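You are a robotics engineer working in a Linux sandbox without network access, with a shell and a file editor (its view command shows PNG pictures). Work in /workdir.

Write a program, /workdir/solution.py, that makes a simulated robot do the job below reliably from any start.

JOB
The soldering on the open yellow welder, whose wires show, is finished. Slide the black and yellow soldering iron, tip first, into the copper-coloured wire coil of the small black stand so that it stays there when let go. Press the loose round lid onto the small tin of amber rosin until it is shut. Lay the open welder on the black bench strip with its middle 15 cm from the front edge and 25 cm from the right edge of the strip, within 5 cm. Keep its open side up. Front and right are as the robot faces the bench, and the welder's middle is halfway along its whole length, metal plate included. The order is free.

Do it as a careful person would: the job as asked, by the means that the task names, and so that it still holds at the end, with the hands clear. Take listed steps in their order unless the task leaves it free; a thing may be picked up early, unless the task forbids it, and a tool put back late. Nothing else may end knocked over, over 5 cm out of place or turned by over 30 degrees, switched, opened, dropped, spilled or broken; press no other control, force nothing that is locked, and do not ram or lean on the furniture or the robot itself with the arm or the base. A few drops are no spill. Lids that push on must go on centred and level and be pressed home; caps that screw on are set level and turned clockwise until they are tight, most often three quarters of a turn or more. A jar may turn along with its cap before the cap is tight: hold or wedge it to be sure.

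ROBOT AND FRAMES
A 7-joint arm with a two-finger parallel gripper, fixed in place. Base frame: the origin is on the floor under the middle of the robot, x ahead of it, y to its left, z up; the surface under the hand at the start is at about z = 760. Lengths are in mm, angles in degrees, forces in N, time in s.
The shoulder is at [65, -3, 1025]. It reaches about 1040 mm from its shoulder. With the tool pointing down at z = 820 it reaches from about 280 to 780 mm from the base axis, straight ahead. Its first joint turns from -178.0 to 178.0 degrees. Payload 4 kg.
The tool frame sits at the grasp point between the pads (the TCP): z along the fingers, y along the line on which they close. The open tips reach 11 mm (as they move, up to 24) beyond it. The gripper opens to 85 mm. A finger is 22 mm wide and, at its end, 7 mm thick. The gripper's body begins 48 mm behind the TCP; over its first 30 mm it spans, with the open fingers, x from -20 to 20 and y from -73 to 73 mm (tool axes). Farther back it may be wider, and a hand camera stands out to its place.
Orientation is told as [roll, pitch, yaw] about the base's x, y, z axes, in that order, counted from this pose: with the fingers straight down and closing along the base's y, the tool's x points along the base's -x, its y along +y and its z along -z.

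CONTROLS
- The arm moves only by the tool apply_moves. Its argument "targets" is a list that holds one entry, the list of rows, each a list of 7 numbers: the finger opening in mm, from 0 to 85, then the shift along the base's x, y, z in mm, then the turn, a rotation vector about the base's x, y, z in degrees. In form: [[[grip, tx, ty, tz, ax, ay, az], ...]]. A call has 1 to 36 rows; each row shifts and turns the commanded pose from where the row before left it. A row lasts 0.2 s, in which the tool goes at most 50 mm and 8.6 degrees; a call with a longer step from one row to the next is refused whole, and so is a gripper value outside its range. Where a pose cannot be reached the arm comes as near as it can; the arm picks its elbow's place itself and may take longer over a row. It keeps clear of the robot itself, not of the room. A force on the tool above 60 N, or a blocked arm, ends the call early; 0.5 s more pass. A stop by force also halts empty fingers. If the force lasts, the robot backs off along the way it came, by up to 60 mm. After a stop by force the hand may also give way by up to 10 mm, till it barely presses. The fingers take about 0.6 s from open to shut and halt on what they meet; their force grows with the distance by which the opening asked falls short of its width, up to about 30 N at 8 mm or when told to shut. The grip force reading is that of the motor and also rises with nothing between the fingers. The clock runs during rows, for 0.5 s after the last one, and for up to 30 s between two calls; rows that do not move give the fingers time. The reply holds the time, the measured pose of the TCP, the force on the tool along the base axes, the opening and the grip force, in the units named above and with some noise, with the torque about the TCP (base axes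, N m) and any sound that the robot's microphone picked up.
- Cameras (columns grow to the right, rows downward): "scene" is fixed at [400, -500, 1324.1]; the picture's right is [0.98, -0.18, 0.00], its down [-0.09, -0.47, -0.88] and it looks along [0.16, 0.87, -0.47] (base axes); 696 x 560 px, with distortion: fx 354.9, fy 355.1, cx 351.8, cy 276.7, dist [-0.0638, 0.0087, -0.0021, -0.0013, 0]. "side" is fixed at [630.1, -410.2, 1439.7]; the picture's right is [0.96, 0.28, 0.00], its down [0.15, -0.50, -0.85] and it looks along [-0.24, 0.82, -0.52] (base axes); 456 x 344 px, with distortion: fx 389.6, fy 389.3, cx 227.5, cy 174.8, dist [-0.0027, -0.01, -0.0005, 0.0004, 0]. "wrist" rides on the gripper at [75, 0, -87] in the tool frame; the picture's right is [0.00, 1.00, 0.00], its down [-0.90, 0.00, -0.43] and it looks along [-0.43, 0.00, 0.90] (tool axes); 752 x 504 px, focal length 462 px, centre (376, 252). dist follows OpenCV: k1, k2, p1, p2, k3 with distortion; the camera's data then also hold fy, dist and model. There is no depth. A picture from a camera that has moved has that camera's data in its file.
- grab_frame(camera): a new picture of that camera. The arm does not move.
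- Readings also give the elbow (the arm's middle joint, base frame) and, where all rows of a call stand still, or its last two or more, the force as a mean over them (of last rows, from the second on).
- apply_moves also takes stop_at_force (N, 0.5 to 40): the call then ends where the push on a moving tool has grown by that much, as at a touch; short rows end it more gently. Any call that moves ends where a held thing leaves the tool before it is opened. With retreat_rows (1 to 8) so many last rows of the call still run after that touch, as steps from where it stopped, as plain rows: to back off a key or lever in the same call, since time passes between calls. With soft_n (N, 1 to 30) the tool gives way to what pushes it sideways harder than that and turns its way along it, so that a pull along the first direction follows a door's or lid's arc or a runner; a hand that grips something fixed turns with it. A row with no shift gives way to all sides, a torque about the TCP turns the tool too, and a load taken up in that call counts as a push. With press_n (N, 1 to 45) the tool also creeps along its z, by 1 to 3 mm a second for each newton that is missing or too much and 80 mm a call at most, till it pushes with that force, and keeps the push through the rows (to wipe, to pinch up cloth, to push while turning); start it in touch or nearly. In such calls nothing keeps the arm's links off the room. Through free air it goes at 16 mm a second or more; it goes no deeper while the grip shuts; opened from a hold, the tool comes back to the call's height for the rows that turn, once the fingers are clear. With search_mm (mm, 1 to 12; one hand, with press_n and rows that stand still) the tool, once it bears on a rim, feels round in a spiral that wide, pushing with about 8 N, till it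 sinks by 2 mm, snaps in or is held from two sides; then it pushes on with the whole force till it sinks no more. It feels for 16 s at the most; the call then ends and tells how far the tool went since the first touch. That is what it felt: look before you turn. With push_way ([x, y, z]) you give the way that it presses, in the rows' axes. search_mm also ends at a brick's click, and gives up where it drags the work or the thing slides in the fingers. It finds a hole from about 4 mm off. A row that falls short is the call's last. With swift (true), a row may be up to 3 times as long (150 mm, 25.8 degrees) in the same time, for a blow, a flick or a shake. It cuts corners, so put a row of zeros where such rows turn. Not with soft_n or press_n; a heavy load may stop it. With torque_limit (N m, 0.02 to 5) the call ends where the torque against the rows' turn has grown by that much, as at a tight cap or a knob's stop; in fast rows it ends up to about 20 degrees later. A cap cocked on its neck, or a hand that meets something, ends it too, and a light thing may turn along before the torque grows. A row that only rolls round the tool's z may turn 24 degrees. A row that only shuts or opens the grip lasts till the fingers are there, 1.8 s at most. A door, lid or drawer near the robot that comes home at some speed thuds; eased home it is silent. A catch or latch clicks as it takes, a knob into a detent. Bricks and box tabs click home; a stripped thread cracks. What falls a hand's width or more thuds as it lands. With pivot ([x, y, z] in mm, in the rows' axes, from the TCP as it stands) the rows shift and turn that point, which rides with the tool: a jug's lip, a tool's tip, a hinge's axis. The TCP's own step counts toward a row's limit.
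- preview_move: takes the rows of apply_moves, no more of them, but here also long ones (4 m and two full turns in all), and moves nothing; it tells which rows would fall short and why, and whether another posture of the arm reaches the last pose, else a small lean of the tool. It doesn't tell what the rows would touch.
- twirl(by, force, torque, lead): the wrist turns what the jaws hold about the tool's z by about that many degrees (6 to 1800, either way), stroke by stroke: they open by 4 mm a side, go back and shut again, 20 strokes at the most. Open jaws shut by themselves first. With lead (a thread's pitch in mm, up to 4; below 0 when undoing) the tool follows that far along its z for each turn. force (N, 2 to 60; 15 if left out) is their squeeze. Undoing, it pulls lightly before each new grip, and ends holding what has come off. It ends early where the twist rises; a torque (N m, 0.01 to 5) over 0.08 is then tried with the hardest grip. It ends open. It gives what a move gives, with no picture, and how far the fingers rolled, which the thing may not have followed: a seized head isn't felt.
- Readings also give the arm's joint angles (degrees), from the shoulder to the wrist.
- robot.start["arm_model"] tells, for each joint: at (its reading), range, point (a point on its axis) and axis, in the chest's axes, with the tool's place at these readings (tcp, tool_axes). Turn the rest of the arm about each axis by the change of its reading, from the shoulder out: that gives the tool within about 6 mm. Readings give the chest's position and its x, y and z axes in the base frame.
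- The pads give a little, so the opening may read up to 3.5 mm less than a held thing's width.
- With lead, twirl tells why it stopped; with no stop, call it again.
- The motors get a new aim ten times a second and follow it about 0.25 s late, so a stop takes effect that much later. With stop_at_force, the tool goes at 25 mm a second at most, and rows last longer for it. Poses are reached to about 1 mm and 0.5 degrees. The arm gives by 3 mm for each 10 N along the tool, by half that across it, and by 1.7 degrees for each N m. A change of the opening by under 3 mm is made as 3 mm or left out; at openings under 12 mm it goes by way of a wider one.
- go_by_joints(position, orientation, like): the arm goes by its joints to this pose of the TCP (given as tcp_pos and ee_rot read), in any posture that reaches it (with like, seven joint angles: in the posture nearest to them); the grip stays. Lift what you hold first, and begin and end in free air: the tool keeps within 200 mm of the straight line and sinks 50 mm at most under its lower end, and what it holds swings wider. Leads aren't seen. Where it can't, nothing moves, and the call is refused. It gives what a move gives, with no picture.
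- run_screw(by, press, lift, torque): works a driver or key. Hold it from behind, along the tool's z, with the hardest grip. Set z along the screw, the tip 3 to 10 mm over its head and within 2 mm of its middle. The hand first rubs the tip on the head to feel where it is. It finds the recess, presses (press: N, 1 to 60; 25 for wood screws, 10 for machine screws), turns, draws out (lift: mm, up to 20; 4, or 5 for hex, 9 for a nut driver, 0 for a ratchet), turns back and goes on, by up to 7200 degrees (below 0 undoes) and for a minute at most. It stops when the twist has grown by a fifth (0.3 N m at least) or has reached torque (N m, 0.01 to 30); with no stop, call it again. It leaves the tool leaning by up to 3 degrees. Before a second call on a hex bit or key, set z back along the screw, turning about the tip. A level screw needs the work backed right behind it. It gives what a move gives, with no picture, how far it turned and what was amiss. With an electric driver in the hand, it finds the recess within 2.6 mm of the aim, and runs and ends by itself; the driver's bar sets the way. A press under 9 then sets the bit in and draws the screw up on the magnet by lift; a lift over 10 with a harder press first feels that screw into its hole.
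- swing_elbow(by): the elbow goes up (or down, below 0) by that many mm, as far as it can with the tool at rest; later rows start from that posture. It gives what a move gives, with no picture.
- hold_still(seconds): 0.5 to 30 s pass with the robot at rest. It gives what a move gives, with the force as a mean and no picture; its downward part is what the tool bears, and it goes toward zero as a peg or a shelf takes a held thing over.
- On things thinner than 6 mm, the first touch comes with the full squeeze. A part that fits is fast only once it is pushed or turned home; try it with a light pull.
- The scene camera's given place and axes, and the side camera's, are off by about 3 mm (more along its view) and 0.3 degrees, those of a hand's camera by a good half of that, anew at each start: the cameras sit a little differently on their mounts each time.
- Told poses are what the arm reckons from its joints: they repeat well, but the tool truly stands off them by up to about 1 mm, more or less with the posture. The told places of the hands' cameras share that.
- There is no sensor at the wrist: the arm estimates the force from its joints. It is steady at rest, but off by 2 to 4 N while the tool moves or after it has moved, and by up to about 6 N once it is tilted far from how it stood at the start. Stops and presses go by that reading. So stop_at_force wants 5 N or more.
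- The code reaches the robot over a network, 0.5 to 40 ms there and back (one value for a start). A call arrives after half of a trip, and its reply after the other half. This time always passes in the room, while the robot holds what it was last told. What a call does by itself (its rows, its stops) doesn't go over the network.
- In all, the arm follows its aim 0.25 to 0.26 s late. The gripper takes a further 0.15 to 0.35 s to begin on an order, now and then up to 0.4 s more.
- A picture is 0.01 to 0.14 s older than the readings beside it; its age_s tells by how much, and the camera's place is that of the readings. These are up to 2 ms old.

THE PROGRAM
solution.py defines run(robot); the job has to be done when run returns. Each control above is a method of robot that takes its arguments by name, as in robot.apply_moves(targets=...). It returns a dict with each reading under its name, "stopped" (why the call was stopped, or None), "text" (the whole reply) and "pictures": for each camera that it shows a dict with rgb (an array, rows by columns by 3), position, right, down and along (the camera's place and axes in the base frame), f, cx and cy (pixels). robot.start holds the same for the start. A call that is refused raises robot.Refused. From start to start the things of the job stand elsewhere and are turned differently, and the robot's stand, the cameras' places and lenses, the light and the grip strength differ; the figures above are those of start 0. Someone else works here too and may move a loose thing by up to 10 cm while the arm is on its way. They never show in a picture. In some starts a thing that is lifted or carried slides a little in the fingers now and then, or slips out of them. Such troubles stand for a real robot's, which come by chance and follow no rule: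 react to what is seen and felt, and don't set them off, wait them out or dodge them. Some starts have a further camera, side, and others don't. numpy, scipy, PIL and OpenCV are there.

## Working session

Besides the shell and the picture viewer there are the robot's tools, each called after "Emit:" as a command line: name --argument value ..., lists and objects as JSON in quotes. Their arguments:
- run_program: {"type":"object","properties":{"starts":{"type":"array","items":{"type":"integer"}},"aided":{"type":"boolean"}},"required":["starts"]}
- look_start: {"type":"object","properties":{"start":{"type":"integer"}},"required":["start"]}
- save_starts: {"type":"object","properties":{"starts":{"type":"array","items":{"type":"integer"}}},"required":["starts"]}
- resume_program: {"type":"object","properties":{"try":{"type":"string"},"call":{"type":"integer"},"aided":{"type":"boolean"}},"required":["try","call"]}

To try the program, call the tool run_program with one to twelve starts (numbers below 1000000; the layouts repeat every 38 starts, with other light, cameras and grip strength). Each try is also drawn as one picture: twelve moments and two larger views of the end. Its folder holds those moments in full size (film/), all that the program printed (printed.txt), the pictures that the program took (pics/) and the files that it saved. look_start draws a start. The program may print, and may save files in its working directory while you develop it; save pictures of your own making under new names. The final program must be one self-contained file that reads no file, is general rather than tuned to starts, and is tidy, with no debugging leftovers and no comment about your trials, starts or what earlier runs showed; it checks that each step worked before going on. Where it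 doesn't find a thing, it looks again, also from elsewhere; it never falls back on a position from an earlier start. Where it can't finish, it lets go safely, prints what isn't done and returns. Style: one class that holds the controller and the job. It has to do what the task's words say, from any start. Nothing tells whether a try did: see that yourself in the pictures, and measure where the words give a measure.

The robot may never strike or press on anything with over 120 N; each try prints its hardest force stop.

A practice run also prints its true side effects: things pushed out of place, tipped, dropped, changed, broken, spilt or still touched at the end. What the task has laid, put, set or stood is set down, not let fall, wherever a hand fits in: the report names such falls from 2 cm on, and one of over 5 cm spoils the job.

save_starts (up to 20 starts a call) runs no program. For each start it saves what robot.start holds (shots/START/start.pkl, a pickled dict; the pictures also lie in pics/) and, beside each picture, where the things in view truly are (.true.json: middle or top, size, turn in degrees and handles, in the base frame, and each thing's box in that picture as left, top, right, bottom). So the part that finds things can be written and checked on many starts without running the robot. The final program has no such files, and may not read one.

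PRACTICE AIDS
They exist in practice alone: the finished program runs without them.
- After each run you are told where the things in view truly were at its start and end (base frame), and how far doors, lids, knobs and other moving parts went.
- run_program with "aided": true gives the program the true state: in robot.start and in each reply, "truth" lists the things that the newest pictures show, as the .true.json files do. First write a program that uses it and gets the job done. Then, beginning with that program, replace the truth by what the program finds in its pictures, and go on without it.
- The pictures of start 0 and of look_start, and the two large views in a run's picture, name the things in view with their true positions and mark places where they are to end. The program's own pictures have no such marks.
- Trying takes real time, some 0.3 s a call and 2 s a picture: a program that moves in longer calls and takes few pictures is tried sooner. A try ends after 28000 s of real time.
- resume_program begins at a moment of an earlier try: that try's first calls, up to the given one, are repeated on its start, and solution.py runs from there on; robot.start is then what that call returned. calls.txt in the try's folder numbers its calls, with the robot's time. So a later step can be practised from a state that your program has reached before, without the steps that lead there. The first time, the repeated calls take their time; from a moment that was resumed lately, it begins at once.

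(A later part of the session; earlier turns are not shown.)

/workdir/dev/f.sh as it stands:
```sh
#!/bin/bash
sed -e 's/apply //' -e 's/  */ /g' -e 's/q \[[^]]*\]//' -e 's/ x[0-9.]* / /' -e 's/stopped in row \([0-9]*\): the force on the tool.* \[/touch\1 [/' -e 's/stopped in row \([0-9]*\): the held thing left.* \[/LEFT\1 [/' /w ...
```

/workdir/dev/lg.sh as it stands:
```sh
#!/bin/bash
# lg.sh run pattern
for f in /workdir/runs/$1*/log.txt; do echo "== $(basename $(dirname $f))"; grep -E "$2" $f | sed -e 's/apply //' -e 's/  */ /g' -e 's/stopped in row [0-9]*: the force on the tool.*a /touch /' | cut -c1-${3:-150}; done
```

```bash
cd /workdir/dev; ./lg.sh 022 '!!' 170 | grep -v "touch \|snap" | head -60; ./f.sh 022_start41 | sed -n '/take_iron\/hover/,$p' | grep -v "pic \|look_from" | head -90
```

```text
== 022_start38
!! moved rosin tin [125.0, 513.0, 770.0] -166.0 -> [125.0, 518.0, 770.0] -166.0 0
!! moved soldering iron [265.0, 479.0, 845.0] -52.0 -> [265.0, 478.0, 840.0] -52.0 60
== 022_start39
!! FAIL the lid has slid in the fingers
!! moved rosin tin lid [91.0, 614.0, 772.0] -42.0 -> [91.0, 613.0, 764.0] -43.0 0
60 81.7 x1.3 shut_tin/put_lid_on/move [ 92.2 614.3 806.8] F [1.5 0.1 1. ] w 53.6 q [ 82 55 -11 65 10 61 -6] !! stopped in row 5: the held thing left the tool; the command
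!! moved rosin tin lid [87.0, 645.0, 773.0] -60.0 -> [87.0, 648.0, 764.0] -102.0 0
!! moved rosin tin [235.0, 470.0, 770.0] 150.0 -> [237.0, 474.0, 770.0] 148.0 0
!! moved soldering iron [301.0, 515.0, 846.0] -53.0 -> [300.0, 514.0, 840.0] -50.0 60
== 022_start40
!! moved rosin tin [270.0, 341.0, 770.0] 117.0 -> [272.0, 345.0, 770.0] 117.0 0
!! moved soldering iron [266.0, 480.0, 844.0] -52.0 -> [265.0, 479.0, 840.0] -49.0 60
== 022_start41
!! moved rosin tin [451.0, 484.0, 770.0] 32.0 -> [454.0, 488.0, 770.0] 33.0 0
!! moved rosin tin [454.0, 488.0, 770.0] 33.0 -> [456.0, 491.0, 770.0] 33.0 0
!! moved rosin tin lid [454.0, 488.0, 780.0] -86.0 -> [456.0, 491.0, 779.0] -86.0 0
!! moved rosin tin [456.0, 491.0, 770.0] 33.0 -> [453.0, 487.0, 770.0] 33.0 0
!! moved rosin tin lid [456.0, 491.0, 779.0] -86.0 -> [453.0, 487.0, 779.0] -86.0 0
80 116.5 x2.6 aim_iron/carry/move [416.3 55.7 961.2] F [ 0.1 -2.3 -0.9] w 0.0 q [-19 2 -24 127 -8 32 21] !! stopped in row 12: the held thing left the tool; the command [
99 143.7 x2.5 aim_iron/carry/move [451.6 23. 957.7] F [ 0.5 -0.5 0.4] w 0.0 q [-41 54 -77 85 32 92 114] !! stopped in row 9: the held thing left the tool; the commande ['
!! moved soldering iron [438.0, 29.0, 774.0] 46.0 -> [442.0, 33.0, 773.0] 46.0 92
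116 175.7 x2.7 aim_iron/carry/move [425.3 63.9 960.4] F [-0.5 -0.9 0.1] w 0.0 q [-42 15 -42 115 -13 48 80] !! stopped in row 10: the held thing left the tool; the command
!! moved soldering iron [477.0, 150.0, 844.0] -86.0 -> [476.0, 150.0, 840.0] -82.0 60
== 022_start42
!! moved rosin tin [584.0, 435.0, 770.0] 99.0 -> [587.0, 438.0, 770.0] 99.0 0
!! moved rosin tin [588.0, 439.0, 770.0] 99.0 -> [591.0, 441.0, 770.0] 99.0 0
!! moved rosin tin lid [588.0, 439.0, 780.0] -94.0 -> [591.0, 441.0, 779.0] -94.0 0
!! moved rosin tin [591.0, 441.0, 770.0] 99.0 -> [588.0, 438.0, 770.0] 99.0 0
!! moved rosin tin lid [591.0, 441.0, 779.0] -94.0 -> [588.0, 438.0, 779.0] -94.0 0
!! moved soldering iron [527.0, 151.0, 844.0] -95.0 -> [526.0, 151.0, 840.0] -93.0 60
== 022_start43
!! moved rosin tin [210.0, 637.0, 770.0] -119.0 -> [211.0, 642.0, 770.0] -119.0 0
!! moved rosin tin [211.0, 642.0, 770.0] -119.0 -> [211.0, 645.0, 770.0] -119.0 0
!! moved soldering iron [266.0, 480.0, 844.0] -52.0 -> [265.0, 478.0, 840.0] -51.0 60
== 022_start44
!! moved rosin tin [116.0, 643.0, 770.0] -90.0 -> [117.0, 647.0, 770.0] -89.0 0
!! moved rosin tin [117.0, 649.0, 770.0] -89.0 -> [117.0, 653.0, 770.0] -89.0 0
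!! moved rosin tin lid [117.0, 649.0, 780.0] -57.0 -> [117.0, 653.0, 779.0] -57.0 0
!! moved rosin tin [117.0, 653.0, 770.0] -89.0 -> [116.0, 649.0, 770.0] -89.0 0
!! moved rosin tin lid [117.0, 653.0, 779.0] -57.0 -> [116.0, 649.0, 779.0] -57.0 0
!! moved soldering iron [195.0, 480.0, 843.0] -51.0 -> [194.0, 478.0, 840.0] -50.0 60
== 022_start45
!! moved rosin tin [206.0, 307.0, 770.0] 162.0 -> [209.0, 311.0, 770.0] 160.0 0
!! moved soldering iron [230.0, 444.0, 846.0] -52.0 -> [230.0, 444.0, 840.0] -50.0 60
== 022_start46
!! moved rosin tin [186.0, 680.0, 770.0] -143.0 -> [186.0, 685.0, 770.0] -144.0 0
!! moved rosin tin [186.0, 685.0, 770.0] -144.0 -> [187.0, 688.0, 770.0] -144.0 0
!! moved rosin tin lid [186.0, 685.0, 780.0] -49.0 -> [187.0, 688.0, 779.0] -49.0 0
!! moved rosin tin [187.0, 688.0, 770.0] -144.0 -> [185.0, 684.0, 770.0] -144.0 0
!! moved rosin tin lid [187.0, 688.0, 779.0] -49.0 -> [185.0, 684.0, 779.0] -49.0 0
!! moved soldering iron [336.0, 480.0, 844.0] -51.0 -> [335.0, 479.0, 840.0] -50.0 60
== 022_start47
!! moved rosin tin [271.0, 368.0, 770.0] 20.0 -> [275.0, 372.0, 770.0] 20.0 0
!! moved soldering iron [301.0, 443.0, 846.0] -54.0 -> [301.0, 444.0, 840.0] -49.0 60
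== 022_start48
!! moved rosin tin [203.0, 616.0, 770.0] 128.0 -> [204.0, 621.0, 770.0] 127.0 0
!! moved rosin tin [205.0, 623.0, 770.0] 127.0 -> [204.0, 620.0, 770.0] 127.0 0
!! moved rosin tin lid [205.0, 623.0, 779.0] -58.0 -> [204.0, 620.0, 779.0] -58.0 0
!! moved soldering iron [266.0, 551.0, 844.0] -51.0 -> [265.0, 549.0, 840.0] -50.0 60
72 104.3 take_iron/hover/move [ 487.1 -159.1 884.9] F [ 0.1 -1.1 1.5] w 48.4 
73 105.7 take_iron/hover/move [ 487.1 -159.1 817.5] F [-0.7 -2.1 2.9] w 48.4 
 fit iron [ 480.7 -122.7 771.8 99.3 2.3] 0.93 err [-0.6 1.3 -1.1 0.3 0.3]
75 108.1 take/feel/move [ 487.3 -159.5 782.8] F [-2. -3.7 1. ] w 48.4 
76 109.4 take_iron/take/set_opening [ 487. -159.4 782.6] F [-1.6 -3.7 1.3] w 20.5 
77 111.0 aim_iron/carry/move [ 486.9 -159.1 812.6] F [-0.9 -0.8 -0.1] w 20.5 
 fit iron [ 480.7 -122.9 802.9 99.4 1.7] 0.86 err [-0.6 0. -0. -0.6 -0.3]
79 113.5 aim_iron/carry/move [ 482.1 -129.8 957.9] F [-0.3 0.4 -0.9] w 20.5 
80 116.5 aim_iron/carry/move [416.3 55.7 961.2] F [ 0.1 -2.3 -0.9] w 0.0  !! LEFT12 ['heard:thud, thud']
 match stand [490.6 150.7 836. -1.4 -35. ] 1.00 err [-0.4 0.7 -0.3 -0.4 0. ]
 match iron [470.3 146.6 843.8 -1.6 -30. ] 0.04 err [ 24.5 119.6 70.8 -152.6 -32. ]
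 match iron [463.6 153.6 849.8 0.8 -30. ] 0.04 err [ 17.8 126.6 76.8 -150.2 -32. ]
 match iron [461.8 156. 855.8 -0.9 -30. ] 0.04 err [ 16. 129. 82.8 -151.9 -32. ]
 match iron [439.4 152.3 861.8 -2.7 -30. ] 0.03 err [ -6.4 125.2 88.8 -153.7 -32. ]
 match iron [441.8 155.8 867.8 3.1 -30. ] 0.04 err [ -4. 128.8 94.8 -147.9 -32. ]
 match iron [429.3 155.9 873.8 1.8 -30. ] 0.04 err [ -16.5 128.9 100.8 -149.2 -32. ]
 match iron [421. 155.8 879.8 2.4 -30. ] 0.05 err [ -24.8 128.8 106.8 -148.6 -32. ]
 iron_in_coil 0.0
 match iron [444.6 26.9 773. 150.4 1.6] 0.87 err [-1.1 -0.1 0.1 -0.6 -0.4]
 match iron [444.8 27. 773. 150.5 1.6] 0.87 err [-1. -0.1 0.1 -0.5 -0.4]
 fit iron [444.4 27.1 773.7 150.7 2.6] 0.98 err [-1.3 0.1 0.8 -0.3 0.6]
92 133.6 take_iron/hover/move [477.2 8.5 885. ] F [-0.3 0.2 3.1] w 48.4 
93 134.9 take_iron/hover/move [477.3 8.4 817.3] F [-0.5 -0.1 2.5] w 48.4 
 fit iron [444.3 26.5 771.5 150.8 2.3] 0.92 err [-1.5 -0.5 -1.5 -0.2 0.3]
95 137.5 take/feel/move [477.3 7.8 782.1] F [-0.6 -1.2 1.7] w 48.4 
96 139.3 take_iron/take/set_opening [477.3 7.4 782.1] F [-0.6 -1.2 2.4] w 20.5 
97 140.9 aim_iron/carry/move [477.1 7.9 812.2] F [-1.7 -1.7 0.1] w 20.5 
 fit iron [444.3 26.1 803.1 150.6 1.4] 0.88 err [-0.5 0. 0.1 -0.4 -0.6]
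99 143.7 aim_iron/carry/move [451.6 23. 957.7] F [ 0.5 -0.5 0.4] w 0.0  !! LEFT9 ['heard:thud']
!! moved soldering iron [438.0, 29.0, 774.0] 46.0 -> [442.0, 33.0, 773.0] 46.0 92
 match stand [490.8 151. 836. -1.9 -35. ] 1.00 err [-0.3 0.9 -0.3 -0.9 0. ]
 match iron [470.9 147. 843.8 -2.1 -30. ] 0.04 err [ 27.5 115.4 70.8 -138.1 -32. ]
 match iron [463.8 154.2 849.8 0.2 -30. ] 0.04 err [ 20.3 122.6 76.8 -135.8 -32. ]
 match iron [462.4 153.9 855.8 0.6 -30. ] 0.04 err [ 19. 122.3 82.8 -135.4 -32. ]
 match iron [448.9 154. 861.8 3.2 -30. ] 0.03 err [ 5.5 122.3 88.8 -132.8 -32. ]
 match iron [442.2 156.8 867.8 1.3 -30. ] 0.04 err [ -1.2 125.2 94.8 -134.7 -32. ]
 match iron [429.5 157. 873.8 1.1 -30. ] 0.04 err [ -13.9 125.4 100.8 -134.9 -32. ]
 match iron [417.4 155. 879.8 3.3 -30. ] 0.05 err [ -26.1 123.3 106.8 -132.7 -32. ]
 iron_in_coil 0.0
 match iron [442.3 31.8 773. 135.5 1.6] 0.89 err [-1.1 0.2 0.1 -0.5 -0.4]
 fit iron [442.3 31.6 772.1 135.7 1.7] 1.00 err [-1.1 -0. -0.8 -0.3 -0.3]
108 163.4 take_iron/hover/move [469.7 5.4 885.5] F [-1.1 -0.2 2. ] w 48.4 
109 164.7 take_iron/hover/move [469.9 5.6 817.4] F [-0.2 0.4 1.9] w 48.4 
 fit iron [442.2 31.5 772.3 135.8 2.1] 0.98 err [-1.3 -0.1 -0.6 -0.2 0.1]
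111 167.2 take/feel/move [469. 5.5 783. ] F [-0.1 -1. 1.7] w 48.4 
112 169.0 take_iron/take/set_opening [469. 5.4 783.2] F [-0.4 -1.1 2.1] w 20.8 
113 170.6 aim_iron/carry/move [469. 5.6 813.1] F [ 0.5 0.7 -1. ] w 20.8 
 fit iron [442.5 30.9 802.9 135.7 1.7] 0.89 err [-0.9 -0.7 -0. -0.3 -0.3]
115 173.1 aim_iron/carry/move [446.9 27.2 958.8] F [-0.6 -0.8 -2.3] w 20.8 
116 175.7 aim_iron/carry/move [425.3 63.9 960.4] F [-0.5 -0.9 0.1] w 0.0  !! LEFT10 ['heard:thud']
 match stand [490.6 150.5 836. -1.2 -35. ] 1.00 err [-0.5 0.5 -0.3 -0.2 0. ]
 match iron [470.2 146.3 843.8 -1.5 -30. ] 0.04 err [ 31.8 68.8 70.8 -133.5 -32. ]
 match iron [463.4 152.9 849.8 1.3 -30. ] 0.04 err [ 25. 75.4 76.8 -130.7 -32. ]
 match iron [462.1 155.7 855.8 -0.6 -30. ] 0.04 err [ 23.8 78.2 82.8 -132.6 -32. ]
 match iron [441.7 147.4 861.8 -3.2 -30. ] 0.04 err [ 3.4 69.9 88.8 -135.2 -32. ]
 match iron [441.6 155.5 867.8 3.2 -30. ] 0.04 err [ 3.3 78. 94.8 -128.8 -32. ]
 match iron [429.2 156.3 873.8 1.5 -30. ] 0.04 err [ -9.2 78.8 100.8 -130.5 -32. ]
 match iron [414.9 150.9 879.8 -2.8 -30. ] 0.04 err [ -23.4 73.4 106.8 -134.8 -32. ]
 iron_in_coil 0.0
 match iron [438.2 78. 773. 132.5 1.6] 0.92 err [-0.2 0.4 0.1 0.5 -0.4]
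 fit iron [437.8 77.8 771.8 132.7 1.7] 1.00 err [-0.5 0.3 -1.1 0.7 -0.3]
125 192.9 take_iron/hover/move [463.5 50.2 884.2] F [-0.7 -1. 2.1] w 48.4 
126 194.3 take_iron/hover/move [463.5 50. 816.8] F [-1.1 -1.9 1.7] w 48.4 
 fit iron [437.6 77.5 772.8 132.8 1.9] 0.90 err [-0.8 0. -0.2 0.8 -0.1]
128 196.7 take/feel/move [463. 50.3 781.9] F [-1.3 -2.3 0.5] w 48.4 
129 198.1 take_iron/take/set_opening [462.9 50.3 782.1] F [-1.6 -2.2 1. ] w 20.5 
130 199.6 aim_iron/carry/move [462.8 50.4 811.9] F [-1.9 -1.6 0.9] w 20.5 
 fit iron [437.4 77.4 802.7 132.8 1.6] 0.89 err [-0.9 -0.1 -0.3 0.8 -0.4]
132 202.1 aim_iron/carry/move [442.4 71.9 957.8] F [ 0.2 -0.3 -2.2] w 20.5 
133 207.0 aim_iron/carry/move [400. 199.5 960.9] F [ 0.4 -1.2 -1.7] w 20.5 
 match stand [491.2 149.2 836. -0.4 -35. ] 1.00 err [ 0.1 -0.8 -0.3 0.6 0. ]
135 208.9 aim_iron/carry/move [398.9 101. 961.6] F [-0.8 -0.3 -0.4] w 20.5 
 match stand [490.8 151.3 836. -1.9 -35. ] 0.99 err [-0.3 1.2 -0.3 -0.9 0. ]
 match stand [491.4 150.2 836. -1.3 -35. ] 0.99 err [ 0.4 0.2 -0.3 -0.3 0. ]
 fit stand [489.5 150.3 835.8 -1.2 -35. ] 0.76 err [-1.5 0.3 -0.5 -0.2 0. ]
 fit iron [423.7 100.9 933. -0.7 -33.3] 0.86 err [ 0.4 -0.1 -0.1 -3.7 -0.3]
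137 210.8 aim_iron/carry/move [351.7 152.5 939.2] F [-0.3 0.1 -3.1] w 20.5 
 fit iron [376.5 152.5 910.2 -1.1 -33.5] 0.88 err [ 0.2 0.5 0.1 -4.1 -0.5]
139 212.2 aim_iron/settle/move [370.5 151.9 926.9] F [-0.6 -0.6 -2.2] w 20.5 
140 213.9 slide_iron/feel/move [389.7 151.5 914.1] F [ 0.1 -1.8 -1.6] w 20.5 
 match stand [490.1 149.3 835.8 -1.2 -35. ] 0.92 err [-0.9 -0.7 -0.5 -0.2 0. ]
142 215.8 slide_iron/feel/move [406.8 151.3 903.5] F [-0.5 -2.9 -2. ] w 20.5 
 match stand [490.2 151.3 835.8 -1.2 -35. ] 0.93 err [-0.8 1.2 -0.5 -0.2 0. ]
144 217.8 slide_iron/feel/move [428.4 151.4 888.7] F [ 0.1 -0.7 -2.8] w 20.5 
 match stand [491.7 150.3 835.8 -1.2 -35. ] 0.93 err [ 0.6 0.3 -0.5 -0.2 0. ]
146 219.8 slide_iron/feel/move [450.9 150.7 874.5] F [ 0.9 1.1 -2.4] w 20.5 
 match stand [493.4 150. 835.8 -1.2 -35. ] 0.77 err [ 1.4 -0.1 -0.5 -0.2 0. ]
!! moved soldering iron [477.0, 150.0, 844.0] -86.0 -> [476.0, 150.0, 840.0] -82.0 60
148 221.1 slide_iron/release/set_opening [451. 150.7 874.6] F [ 0.7 0.5 -0.2] w 48.4 
149 222.6 slide_iron/release/move [450.8 151.3 929.8] F [ 0.5 0.1 -3. ] w 48.4 
```

```bash
cd /workdir/dev; cat main.py harness.py tw_trouble.py > ../solution.py; tail -1 ../solution.py
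```

```text
_SEED=1
```

Emit:
run_program --starts '[50,51,52,53,54,55,56,57,58,59]' --aided true

```text
start 50: the program ran to its end; ended at 485 s after 370 calls; force stops 0; side effects: none; picture: runs/023_start50/film.png
truly, at the start (base frame, mm): soldering iron middle [462.0, 219.0, 773.0], turned 54.0 degrees; iron stand coil top [318.0, 459.0, 795.0], turned -136.0 degrees; rosin tin middle [340.0, 330.0, 770.0], turned -132.0 degrees; open welder middle [646.0, 259.0, 786.0], turned -34.0 degrees; black bench strip top [187.0, 456.0, 760.0], turned -45.0 degrees; stripped cord end middle [690.0, 171.0, 763.0], turned 162.0 degrees
truly, at the end (base frame, mm): soldering iron middle [268.0, 418.0, 840.0], turned -63.0 degrees; iron stand coil top [326.0, 464.0, 795.0], turned -142.0 degrees; rosin tin middle [351.0, 350.0, 770.0], turned -143.0 degrees; open welder middle [504.0, 149.0, 786.0], turned -34.0 degrees; black bench strip top [187.0, 456.0, 760.0], turned -45.0 degrees; rosin tin lid middle [351.0, 350.0, 779.0], turned -116.0 degrees; cord tail middle [745.0, 162.0, 766.0]; strain relief middle [800.0, 157.0, 768.0], turned -6.0 degrees; iron stand middle [302.0, 446.0, 804.0], turned -51.0 degrees; long-nose pliers middle [516.0, 493.0, 766.0], turned 10.0 degrees; iron cord middle [556.0, 528.0, 1033.0]
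truly, parts that move: pliers handle turns from 0 (shut) to 28 (open) degrees: 0 at the start, 0 to 0 on the way, -0 at the end
plan {'lid': 3, 'iron': 6, 'welder': 2} ['none']
Setback: the lid slipped out of the fingers.
Setback: the lid is not home.
Setback: the lid has slid in the fingers.
Setback: the lid lies askew.
Setback: the iron slipped out of the fingers.
Setback: a pose was out of reach.
Setback: the welder is off its place.
Done: the tin is shut, the iron is in its stand and the welder is in its place.
t 484.7 calls 370 pics 77 cpu 19

start 51: the program ran to its end; ended at 425 s after 348 calls; force stops 0; side effects: none; picture: runs/023_start51/film.png
truly, at the start (base frame, mm): soldering iron middle [532.0, 290.0, 773.0], turned 54.0 degrees; iron stand coil top [389.0, 530.0, 795.0], turned -136.0 degrees; rosin tin middle [296.0, 579.0, 770.0], turned -12.0 degrees; open welder middle [717.0, 330.0, 786.0], turned -34.0 degrees; black bench strip top [258.0, 527.0, 760.0], turned -45.0 degrees; rosin tin lid middle [127.0, 580.0, 764.0], turned -45.0 degrees; iron stand middle [367.0, 509.0, 804.0], turned -45.0 degrees; heater plate middle [393.0, 664.0, 771.0], turned -47.0 degrees
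truly, at the end (base frame, mm): soldering iron middle [312.0, 403.0, 801.0], turned -21.0 degrees; iron stand coil top [388.0, 533.0, 795.0], turned -133.0 degrees; rosin tin middle [295.0, 586.0, 770.0], turned -13.0 degrees; open welder middle [574.0, 219.0, 786.0], turned -34.0 degrees; black bench strip top [258.0, 527.0, 760.0], turned -45.0 degrees; stripped cord end middle [761.0, 242.0, 763.0], turned 162.0 degrees; cord tail middle [816.0, 233.0, 766.0]; solder wire middle [731.0, 431.0, 761.0], turned -45.0 degrees; strain relief middle [871.0, 227.0, 768.0], turned -6.0 degrees; iron stand middle [368.0, 511.0, 804.0], turned -42.0 degrees; iron cord middle [622.0, 577.0, 991.0]; long-nose pliers middle [587.0, 564.0, 766.0], turned 10.0 degrees; long bolt middle [905.0, 259.0, 763.0], turned 64.0 degrees; long bolt middle [857.0, 404.0, 763.0], turned -154.0 degrees
truly, parts that move: pliers handle turns from 0 (shut) to 28 (open) degrees: 0 at the start, 0 to 0 on the way, -0 at the end
plan {'lid': 3, 'iron': 10, 'welder': 1} ['iron']
Setback: the lid slipped out of the fingers.
Setback: the iron has been moved.
Setback: the iron had to be laid down for a better grip.
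Setback: the iron slipped out of the fingers.
Setback: the iron has been moved.
Setback: the iron has been moved.
Setback: the iron has been moved.
Setback: the iron has been moved.
Setback: the iron has been moved.
Setback: the iron has been moved.
Setback: the iron has been moved.
Setback: the iron has been moved.
Setback: the iron has been moved.
Setback: the iron has been moved.
Not done: the soldering iron is not in its stand.
t 424.5 calls 348 pics 76 cpu 25

start 52: the program ran to its end; ended at 379 s after 247 calls; force stops 0; side effects: none; picture: runs/023_start52/film.png
truly, at the start (base frame, mm): soldering iron middle [462.0, 290.0, 773.0], turned 54.0 degrees; iron stand coil top [318.0, 530.0, 795.0], turned -136.0 degrees; rosin tin middle [214.0, 637.0, 770.0], turned -19.0 degrees; open welder middle [646.0, 330.0, 786.0], turned -34.0 degrees; black bench strip top [187.0, 527.0, 760.0], turned -45.0 degrees
truly, at the end (base frame, mm): soldering iron middle [265.0, 479.0, 840.0], turned -50.0 degrees; iron stand coil top [318.0, 530.0, 795.0], turned -136.0 degrees; rosin tin middle [214.0, 639.0, 770.0], turned -19.0 degrees; open welder middle [508.0, 223.0, 786.0], turned -33.0 degrees; black bench strip top [187.0, 527.0, 760.0], turned -45.0 degrees; stripped cord end middle [690.0, 242.0, 763.0], turned 162.0 degrees; cord tail middle [745.0, 233.0, 766.0]; iron stand middle [297.0, 509.0, 804.0], turned -45.0 degrees; strain relief middle [800.0, 227.0, 768.0], turned -6.0 degrees; long-nose pliers middle [516.0, 564.0, 766.0], turned 10.0 degrees
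truly, parts that move: pliers handle turns from 0 (shut) to 28 (open) degrees: 0 at the start, 0 to 0 on the way, 0 at the end
plan {'lid': 3, 'iron': 7, 'welder': 2} ['welder']
Setback: the lid slipped out of the fingers.
Setback: the iron slipped out of the fingers.
Setback: the iron slipped out of the fingers.
Setback: the iron had to be laid down for a better grip.
Setback: the iron slipped out of the fingers.
Setback: the iron slipped out of the fingers.
Setback: the iron slipped out of the fingers.
Setback: the welder has been moved.
Done: the tin is shut, the iron is in its stand and the welder is in its place.
t 379.3 calls 247 pics 58 cpu 16

start 53: the program ran to its end; ended at 276 s after 196 calls; force stops 0; side effects: rosin was pushed out of place; picture: runs/023_start53/film.png
truly, at the start (base frame, mm): soldering iron middle [426.0, 325.0, 773.0], turned 54.0 degrees; iron stand coil top [283.0, 565.0, 795.0], turned -136.0 degrees; rosin tin middle [152.0, 670.0, 770.0], turned -32.0 degrees; open welder middle [611.0, 365.0, 786.0], turned -34.0 degrees; black bench strip top [152.0, 562.0, 760.0], turned -45.0 degrees; iron stand middle [261.0, 545.0, 804.0], turned -45.0 degrees; rosin tin lid middle [21.0, 615.0, 764.0], turned -45.0 degrees; heater plate middle [287.0, 699.0, 771.0], turned -47.0 degrees; short screw middle [449.0, 513.0, 762.0], turned -25.0 degrees; long-nose pliers middle [481.0, 600.0, 766.0], turned 10.0 degrees; heater plate middle [348.0, 735.0, 771.0], turned -45.0 degrees
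truly, at the end (base frame, mm): soldering iron middle [230.0, 514.0, 840.0], turned -49.0 degrees; iron stand coil top [283.0, 566.0, 795.0], turned -136.0 degrees; rosin tin middle [124.0, 714.0, 770.0], turned -30.0 degrees; open welder middle [469.0, 254.0, 786.0], turned -34.0 degrees; black bench strip top [152.0, 562.0, 760.0], turned -45.0 degrees; stripped cord end middle [655.0, 277.0, 763.0], turned 162.0 degrees; cord tail middle [710.0, 268.0, 766.0]; solder wire middle [625.0, 466.0, 761.0], turned -45.0 degrees; strain relief middle [765.0, 263.0, 768.0], turned -6.0 degrees; iron stand middle [262.0, 545.0, 804.0], turned -45.0 degrees; long-nose pliers middle [481.0, 600.0, 766.0], turned 10.0 degrees; long bolt middle [799.0, 294.0, 763.0], turned 64.0 degrees; iron cord middle [540.0, 629.0, 1053.0]; long bolt middle [751.0, 439.0, 763.0], turned -154.0 degrees
truly, parts that move: pliers handle turns from 0 (shut) to 28 (open) degrees: 0 at the start, 0 to 0 on the way, -0 at the end
plan {'lid': 5, 'iron': 4, 'welder': 1} ['tin']
Setback: the lid slipped out of the fingers.
Setback: the lid slipped out of the fingers.
Setback: the iron slipped out of the fingers.
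Setback: the iron had to be laid down for a better grip.
Done: the tin is shut, the iron is in its stand and the welder is in its place.
t 275.6 calls 196 pics 47 cpu 12

start 54: the program ran to its end; ended at 421 s after 293 calls; force stops 0; side effects: nut tipped; rosin was pushed out of place; picture: runs/023_start54/film.png
truly, at the start (base frame, mm): soldering iron middle [462.0, 290.0, 773.0], turned 54.0 degrees; iron stand coil top [318.0, 530.0, 795.0], turned -136.0 degrees; rosin tin middle [247.0, 370.0, 770.0], turned -82.0 degrees; open welder middle [646.0, 330.0, 786.0], turned -34.0 degrees; black bench strip top [187.0, 527.0, 760.0], turned -45.0 degrees; rosin tin lid middle [56.0, 580.0, 764.0], turned -45.0 degrees; iron stand middle [297.0, 509.0, 804.0], turned -45.0 degrees
truly, at the end (base frame, mm): soldering iron middle [267.0, 482.0, 840.0], turned -61.0 degrees; iron stand coil top [320.0, 534.0, 795.0], turned -136.0 degrees; rosin tin middle [298.0, 394.0, 770.0], turned -71.0 degrees; open welder middle [505.0, 217.0, 786.0], turned -33.0 degrees; black bench strip top [187.0, 527.0, 760.0], turned -45.0 degrees; rosin tin lid middle [298.0, 394.0, 779.0], turned -83.0 degrees; stripped cord end middle [690.0, 242.0, 763.0], turned 162.0 degrees; cord tail middle [745.0, 233.0, 766.0]; solder wire middle [660.0, 431.0, 761.0], turned -45.0 degrees; strain relief middle [800.0, 227.0, 768.0], turned -6.0 degrees; iron stand middle [299.0, 513.0, 804.0], turned -45.0 degrees; long-nose pliers middle [516.0, 564.0, 766.0], turned 10.0 degrees; iron cord middle [529.0, 605.0, 985.0]; long bolt middle [834.0, 259.0, 763.0], turned 64.0 degrees; long bolt middle [786.0, 403.0, 763.0], turned -153.0 degrees
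truly, parts that move: pliers handle turns from 0 (shut) to 28 (open) degrees: 0 at the start, 0 to 0 on the way, -0 at the end
plan {'lid': 5, 'iron': 7, 'welder': 1} ['tin']
Setback: the lid slipped out of the fingers.
Setback: the lid slipped out of the fingers.
Setback: the iron slipped out of the fingers.
Setback: the iron had to be laid down for a better grip.
Setback: the iron slipped out of the fingers.
Setback: the iron has shifted in the fingers.
Done: the tin is shut, the iron is in its stand and the welder is in its place.
t 420.8 calls 293 pics 69 cpu 19

start 55: the program ran to its end; ended at 219 s after 161 calls; force stops 0; side effects: none; picture: runs/023_start55/film.png
truly, at the start (base frame, mm): soldering iron middle [497.0, 254.0, 773.0], turned 54.0 degrees; iron stand coil top [354.0, 494.0, 795.0], turned -136.0 degrees; rosin tin middle [189.0, 663.0, 770.0], turned 43.0 degrees; open welder middle [681.0, 294.0, 786.0], turned -34.0 degrees; black bench strip top [223.0, 491.0, 760.0], turned -45.0 degrees; iron stand middle [332.0, 474.0, 804.0], turned -45.0 degrees; short screw middle [520.0, 442.0, 762.0], turned -25.0 degrees; long-nose pliers middle [552.0, 529.0, 766.0], turned 10.0 degrees; pliers handle middle [523.0, 551.0, 766.0], turned to 0.0 degrees (shut 0.0, open 28.0); housing screw middle [638.0, 457.0, 762.0], turned 42.0 degrees; housing screw middle [649.0, 441.0, 762.0], turned 85.0 degrees; heater plate middle [358.0, 629.0, 771.0], turned -47.0 degrees; solder wire middle [696.0, 395.0, 761.0], turned -45.0 degrees; iron cord middle [749.0, 502.0, 1037.0]
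truly, at the end (base frame, mm): soldering iron middle [300.0, 443.0, 840.0], turned -47.0 degrees; iron stand coil top [354.0, 495.0, 795.0], turned -136.0 degrees; rosin tin middle [189.0, 666.0, 770.0], turned 44.0 degrees; open welder middle [539.0, 181.0, 786.0], turned -34.0 degrees; black bench strip top [223.0, 491.0, 760.0], turned -45.0 degrees; cord tail middle [781.0, 197.0, 766.0]; strain relief middle [836.0, 192.0, 768.0], turned -6.0 degrees; iron stand middle [332.0, 474.0, 804.0], turned -45.0 degrees; long-nose pliers middle [552.0, 529.0, 766.0], turned 10.0 degrees; long bolt middle [869.0, 223.0, 763.0], turned 64.0 degrees; iron cord middle [612.0, 557.0, 1054.0]
truly, parts that move: pliers handle turns from 0 (shut) to 28 (open) degrees: 0 at the start, 0 to 0 on the way, 0 at the end
plan {'lid': 6, 'iron': 3, 'welder': 3} ['lid']
Setback: the lid has been moved.
Setback: the iron slipped out of the fingers.
Done: the tin is shut, the iron is in its stand and the welder is in its place.
t 219.1 calls 161 pics 41 cpu 11

start 56: the program ran to its end; ended at 347 s after 249 calls; force stops 0; side effects: none; picture: runs/023_start56/film.png
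truly, at the start (base frame, mm): soldering iron middle [391.0, 290.0, 773.0], turned 54.0 degrees; iron stand coil top [247.0, 530.0, 795.0], turned -136.0 degrees; rosin tin middle [148.0, 607.0, 770.0], turned -84.0 degrees; open welder middle [575.0, 330.0, 786.0], turned -34.0 degrees; black bench strip top [116.0, 527.0, 760.0], turned -45.0 degrees; rosin tin lid middle [-14.0, 580.0, 764.0], turned -45.0 degrees
truly, at the end (base frame, mm): soldering iron middle [194.0, 478.0, 840.0], turned -42.0 degrees; iron stand coil top [247.0, 530.0, 795.0], turned -136.0 degrees; rosin tin middle [150.0, 613.0, 770.0], turned -85.0 degrees; open welder middle [436.0, 223.0, 786.0], turned -33.0 degrees; black bench strip top [116.0, 527.0, 760.0], turned -45.0 degrees; stripped cord end middle [620.0, 242.0, 763.0], turned 162.0 degrees; cord tail middle [675.0, 233.0, 766.0]; solder wire middle [590.0, 431.0, 761.0], turned -45.0 degrees; strain relief middle [729.0, 227.0, 768.0], turned -6.0 degrees; iron stand middle [226.0, 509.0, 804.0], turned -45.0 degrees; long-nose pliers middle [446.0, 564.0, 766.0], turned 10.0 degrees; long bolt middle [763.0, 259.0, 763.0], turned 64.0 degrees; iron cord middle [508.0, 593.0, 1058.0]; long bolt middle [715.0, 403.0, 763.0], turned -154.0 degrees; long bolt middle [731.0, 385.0, 763.0], turned -105.0 degrees; long bolt middle [771.0, 291.0, 763.0], turned -122.0 degrees
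truly, parts that move: pliers handle turns from 0 (shut) to 28 (open) degrees: 0 at the start, 0 to 0 on the way, -0 at the end
plan {'lid': 4, 'iron': 4, 'welder': 2} ['iron']
Setback: the lid slipped out of the fingers.
Setback: the lid slipped out of the fingers.
Setback: the iron has been moved.
Setback: the iron slipped out of the fingers.
Setback: the iron slipped out of the fingers.
Setback: the welder is off its place.
Done: the tin is shut, the iron is in its stand and the welder is in its place.
t 347.4 calls 249 pics 59 cpu 15

start 57: the program ran to its end; ended at 460 s after 322 calls; force stops 0; side effects: none; picture: runs/023_start57/film.png
truly, at the start (base frame, mm): soldering iron middle [497.0, 255.0, 773.0], turned 54.0 degrees; iron stand coil top [354.0, 495.0, 795.0], turned -136.0 degrees; rosin tin middle [289.0, 567.0, 770.0], turned -30.0 degrees; open welder middle [681.0, 294.0, 786.0], turned -34.0 degrees; black bench strip top [223.0, 492.0, 760.0], turned -45.0 degrees; stripped cord end middle [726.0, 206.0, 763.0], turned 162.0 degrees; short screw middle [520.0, 442.0, 762.0], turned -25.0 degrees; iron stand middle [332.0, 474.0, 804.0], turned -45.0 degrees; cord tail middle [781.0, 197.0, 766.0]; solder wire middle [696.0, 396.0, 761.0], turned -45.0 degrees; housing screw middle [649.0, 441.0, 762.0], turned 85.0 degrees; short screw middle [620.0, 467.0, 762.0], turned -49.0 degrees
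truly, at the end (base frame, mm): soldering iron middle [268.0, 445.0, 773.0], turned 50.0 degrees; iron stand coil top [357.0, 506.0, 795.0], turned -139.0 degrees; rosin tin middle [277.0, 572.0, 770.0], turned -30.0 degrees; open welder middle [543.0, 185.0, 786.0], turned -33.0 degrees; black bench strip top [223.0, 492.0, 760.0], turned -45.0 degrees; stripped cord end middle [726.0, 206.0, 763.0], turned 162.0 degrees; cord tail middle [781.0, 197.0, 766.0]; strain relief middle [835.0, 192.0, 768.0], turned -6.0 degrees; iron stand middle [334.0, 487.0, 804.0], turned -48.0 degrees; long-nose pliers middle [552.0, 529.0, 766.0], turned 10.0 degrees; long bolt middle [869.0, 223.0, 763.0], turned 64.0 degrees; long bolt middle [821.0, 368.0, 763.0], turned -154.0 degrees; long bolt middle [837.0, 350.0, 763.0], turned -106.0 degrees; long bolt middle [842.0, 335.0, 763.0], turned 73.0 degrees; long bolt middle [877.0, 256.0, 763.0], turned -122.0 degrees; long bolt middle [889.0, 184.0, 763.0], turned -85.0 degrees
truly, parts that move: pliers handle turns from 0 (shut) to 28 (open) degrees: 0 at the start, 0 to 0 on the way, -0 at the end
plan {'lid': 6, 'iron': 5, 'welder': 2} ['lid']
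Setback: the lid has been moved.
Setback: the lid slipped out of the fingers.
Setback while letting go: the arm met something.
Setback: the iron slipped out of the fingers.
Setback: a finger came down on something at the iron.
Setback: a finger came down on something at the iron.
Setback: a finger came down on something at the iron.
Setback: a finger came down on something at the iron.
Setback: a finger came down on something at the iron.
Setback: a finger came down on something at the iron.
Setback: a finger came down on something at the iron.
Setback: a finger came down on something at the iron.
Setback: a finger came down on something at the iron.
Setback: a finger came down on something at the iron.
Setback: a finger came down on something at the iron.
Setback: a finger came down on something at the iron.
Not done: the soldering iron is not in its stand.
t 459.7 calls 322 pics 70 cpu 20

start 58: the program ran to its end; ended at 300 s after 225 calls; force stops 0; side effects: none; picture: runs/023_start58/film.png
truly, at the start (base frame, mm): soldering iron middle [462.0, 290.0, 773.0], turned 54.0 degrees; iron stand coil top [318.0, 530.0, 795.0], turned -136.0 degrees; rosin tin middle [297.0, 392.0, 770.0], turned -54.0 degrees; open welder middle [646.0, 330.0, 786.0], turned -34.0 degrees; black bench strip top [187.0, 527.0, 760.0], turned -45.0 degrees; stripped cord end middle [690.0, 242.0, 763.0], turned 162.0 degrees; short screw middle [484.0, 478.0, 762.0], turned -25.0 degrees; cord tail middle [745.0, 233.0, 766.0]; iron stand middle [297.0, 509.0, 804.0], turned -45.0 degrees
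truly, at the end (base frame, mm): soldering iron middle [265.0, 479.0, 840.0], turned -55.0 degrees; iron stand coil top [318.0, 530.0, 795.0], turned -136.0 degrees; rosin tin middle [303.0, 401.0, 770.0], turned -49.0 degrees; open welder middle [505.0, 222.0, 786.0], turned -34.0 degrees; black bench strip top [187.0, 527.0, 760.0], turned -45.0 degrees; rosin tin lid middle [303.0, 401.0, 779.0], turned 8.0 degrees; cord tail middle [745.0, 233.0, 766.0]; strain relief middle [800.0, 227.0, 768.0], turned -6.0 degrees; iron stand middle [297.0, 510.0, 804.0], turned -45.0 degrees; long-nose pliers middle [516.0, 564.0, 766.0], turned 10.0 degrees; long bolt middle [834.0, 259.0, 763.0], turned 64.0 degrees; iron cord middle [564.0, 603.0, 1047.0]; long bolt middle [802.0, 385.0, 763.0], turned -105.0 degrees
truly, parts that move: pliers handle turns from 0 (shut) to 28 (open) degrees: 0 at the start, 0 to 0 on the way, -0 at the end
plan {'lid': 3, 'iron': 4, 'welder': 2} ['welder']
Setback: the lid slipped out of the fingers.
Setback: the iron slipped out of the fingers.
Setback: the welder has been moved.
Setback: the welder is off its place.
Done: the tin is shut, the iron is in its stand and the welder is in its place.
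t 300.2 calls 225 pics 52 cpu 14

start 59: the program ran to its end; ended at 291 s after 198 calls; force stops 0; side effects: none; picture: runs/023_start59/film.png
truly, at the start (base frame, mm): soldering iron middle [462.0, 219.0, 773.0], turned 54.0 degrees; iron stand coil top [318.0, 459.0, 795.0], turned -136.0 degrees; rosin tin middle [148.0, 375.0, 770.0], turned 4.0 degrees; open welder middle [646.0, 259.0, 786.0], turned -34.0 degrees; black bench strip top [187.0, 456.0, 760.0], turned -45.0 degrees; short screw middle [484.0, 407.0, 762.0], turned -25.0 degrees; stripped cord end middle [690.0, 171.0, 763.0], turned 162.0 degrees; iron stand middle [297.0, 439.0, 804.0], turned -45.0 degrees; housing screw middle [614.0, 406.0, 762.0], turned 85.0 degrees; short screw middle [585.0, 432.0, 762.0], turned -49.0 degrees; housing screw middle [603.0, 421.0, 762.0], turned 42.0 degrees; long-nose pliers middle [516.0, 493.0, 766.0], turned 10.0 degrees; cord tail middle [745.0, 162.0, 766.0]; iron cord middle [714.0, 467.0, 1037.0]; pliers handle middle [488.0, 516.0, 766.0], turned to 0.0 degrees (shut 0.0, open 28.0)
truly, at the end (base frame, mm): soldering iron middle [267.0, 411.0, 840.0], turned -59.0 degrees; iron stand coil top [322.0, 461.0, 795.0], turned -138.0 degrees; rosin tin middle [107.0, 371.0, 770.0], turned -22.0 degrees; open welder middle [505.0, 151.0, 786.0], turned -33.0 degrees; black bench strip top [187.0, 456.0, 760.0], turned -45.0 degrees; stripped cord end middle [690.0, 171.0, 763.0], turned 162.0 degrees; cord tail middle [745.0, 162.0, 766.0]; solder wire middle [661.0, 360.0, 761.0], turned -45.0 degrees; strain relief middle [800.0, 157.0, 768.0], turned -6.0 degrees; iron stand middle [300.0, 441.0, 804.0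], turned -47.0 degrees; long-nose pliers middle [516.0, 493.0, 766.0], turned 10.0 degrees; iron cord middle [554.0, 528.0, 1027.0]; long bolt middle [834.0, 188.0, 763.0], turned 64.0 degrees; pliers handle middle [488.0, 516.0, 766.0], turned to -0.0 degrees (shut 0.0, open 28.0)
truly, parts that move: pliers handle turns from 0 (shut) to 28 (open) degrees: 0 at the start, 0 to 0 on the way, -0 at the end
plan {'lid': 6, 'iron': 6, 'welder': 1} ['welder']
Setback: the iron slipped out of the fingers.
Setback: the iron had to be laid down for a better grip.
Setback: the welder has been moved.
Done: the tin is shut, the iron is in its stand and the welder is in its place.
t 291.2 calls 198 pics 50 cpu 17
```

```bash
cd /workdir/dev; for s in 53 54 59; do ./lg.sh 023_start$s '!!' 150 | grep -v "snap" | grep -v "moved soldering" | head -40; done
```

```text
== 023_start53
!! STALE tin [178.3 601.6 780. 0. 0. ]
35 46.4 x0.9 view_from/carry/move [122.9 572.8 821. ] F [ 0.4 -0.1 -0.3] w 0.0 q [ 69 52 -29 75 26 60 -18] !! stopped in row 7: the held thing left th
!! refused go_by_joints {'position': [24.151838096314407, 509.2332834082849, 956.4758708169006], 'orientation': [0.0, 31.999999999999993, -122.4168262
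!! DROP lid [151.3 665.5 807.8 82. 12. ]
!! moved rosin tin [152.0, 670.0, 770.0] -32.0 -> [124.0, 714.0, 770.0] -30.0 0
!! moved rosin tin [124.0, 714.0, 770.0] -30.0 -> [124.0, 717.0, 770.0] -30.0 0
!! moved rosin tin lid [123.0, 714.0, 780.0] -56.0 -> [124.0, 717.0, 779.0] -56.0 0
!! moved rosin tin [124.0, 717.0, 770.0] -30.0 -> [124.0, 714.0, 770.0] -30.0 0
!! moved rosin tin lid [124.0, 717.0, 779.0] -56.0 -> [124.0, 714.0, 779.0] -56.0 0
!! DROP iron [159.4 514.6 932.9 42.7 -33.4]
113 152.2 x2.4 aim_iron/carry/move [141.2 497.4 961.2] F [-0.2 -0.8 0.8] w 34.8 q [ 73 24 -23 100 34 50 -71] !! None ['heard:thud, thud']
!! DROP welder [608.4 366.1 807.5 -33.9 0.1]
189 263.8 x6.6 lay_down/feel/move [456. 295.8 806.8] F [ 0.1 -1.6 0. ] w 61.9 q [ 67 43 33 101 -12 38 -67] !! touch []
190 265.2 x6.6 lay_down/feel/move [455.5 295.6 806.7] F [-0.8 -1.5 0.9] w 61.9 q [ 67 43 33 101 -12 38 -67] !! touch []
== 023_start54
!! STALE tin [250.9 294.6 780. -0.1 0. ]
35 50.4 x0.9 view_from/carry/move [130. 438.2 816.8] F [ 0.2 2.2 -1.3] w 3.2 q [ 58 41 -34 104 32 45 -34] !! stopped in row 9: the held thing left the
!! refused go_by_joints {'position': [53.19708139318921, 406.8725430641288, 956.4758708169006], 'orientation': [0.0, 31.999999999999993, -124.12053009
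!! DROP lid [231.3 340.1 813.6 63. 3.8]
!! moved rosin tin lid [191.0, 461.0, 770.0] -83.0 -> [191.0, 462.0, 764.0] -83.0 0
!! moved rosin tin [247.0, 370.0, 770.0] -82.0 -> [249.0, 375.0, 770.0] -82.0 0
!! DROP iron [213.4 426.7 893.8 44.9 -33.5]
!! moved rosin tin [250.0, 376.0, 770.0] -82.0 -> [298.0, 394.0, 770.0] -71.0 0
!! moved rosin tin lid [250.0, 376.0, 779.0] -94.0 -> [298.0, 394.0, 779.0] -83.0 0
!! moved iron stand [297.0, 509.0, 804.0] -45.0 -> [299.0, 512.0, 804.0] -45.0 0
202 271.5 x7.7 aim_iron/carry/move [470.6 301.1 939.1] F [ 2.4 0.4 -1.6] w 0.0 q [ 12 41 -20 74 -11 76 115] !! stopped in row 8: the held thing left t
!! FAIL the iron has shifted in the fingers
!! DROP welder [644.8 330. 791.9 -33.5 0.1]
286 409.2 x5.9 lay_down/feel/move [491.2 258.2 792.3] F [ 1.2 -0.5 -1.7] w 62.1 q [ 60 45 33 102 -16 34 -58] !! touch []
287 410.7 x7.1 lay_down/feel/move [491.7 258.4 792.2] F [ 1.6 0.5 -1.7] w 62.1 q [ 60 45 33 101 -16 34 -58] !! touch []
== 023_start59
!! refused go_by_joints {'position': [20.544352782430316, 453.5922993164402, 960.0162969544087], 'orientation': [0.0, 24.000000000000007, -121.8974093
!! moved rosin tin [148.0, 375.0, 770.0] 4.0 -> [149.0, 380.0, 770.0] 3.0 0
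!! DROP iron [205.9 352.9 898.2 44. -33.5]
!! moved rosin tin [149.0, 380.0, 770.0] 3.0 -> [107.0, 371.0, 770.0] -23.0 0
!! moved rosin tin lid [149.0, 380.0, 779.0] -55.0 -> [107.0, 371.0, 779.0] -80.0 0
!! moved iron stand [297.0, 439.0, 804.0] -45.0 -> [300.0, 441.0, 804.0] -47.0 0
!! STALE welder [667. 203.2 786. 326.1 0. ]
!! FAIL the welder has been moved
!! DROP welder [645.7 260. 798.7 -33.3 0.1]
191 280.5 x5.7 lay_down/feel/move [489.7 193. 799.4] F [-2.1 -0.7 -1.2] w 61.9 q [ 62 44 45 110 -32 32 -35] !! touch []
192 281.9 x4.8 lay_down/feel/move [490.7 192.7 799.4] F [-0.6 -1.2 -2. ] w 61.9 q [ 62 44 45 109 -32 32 -35] !! touch []
```

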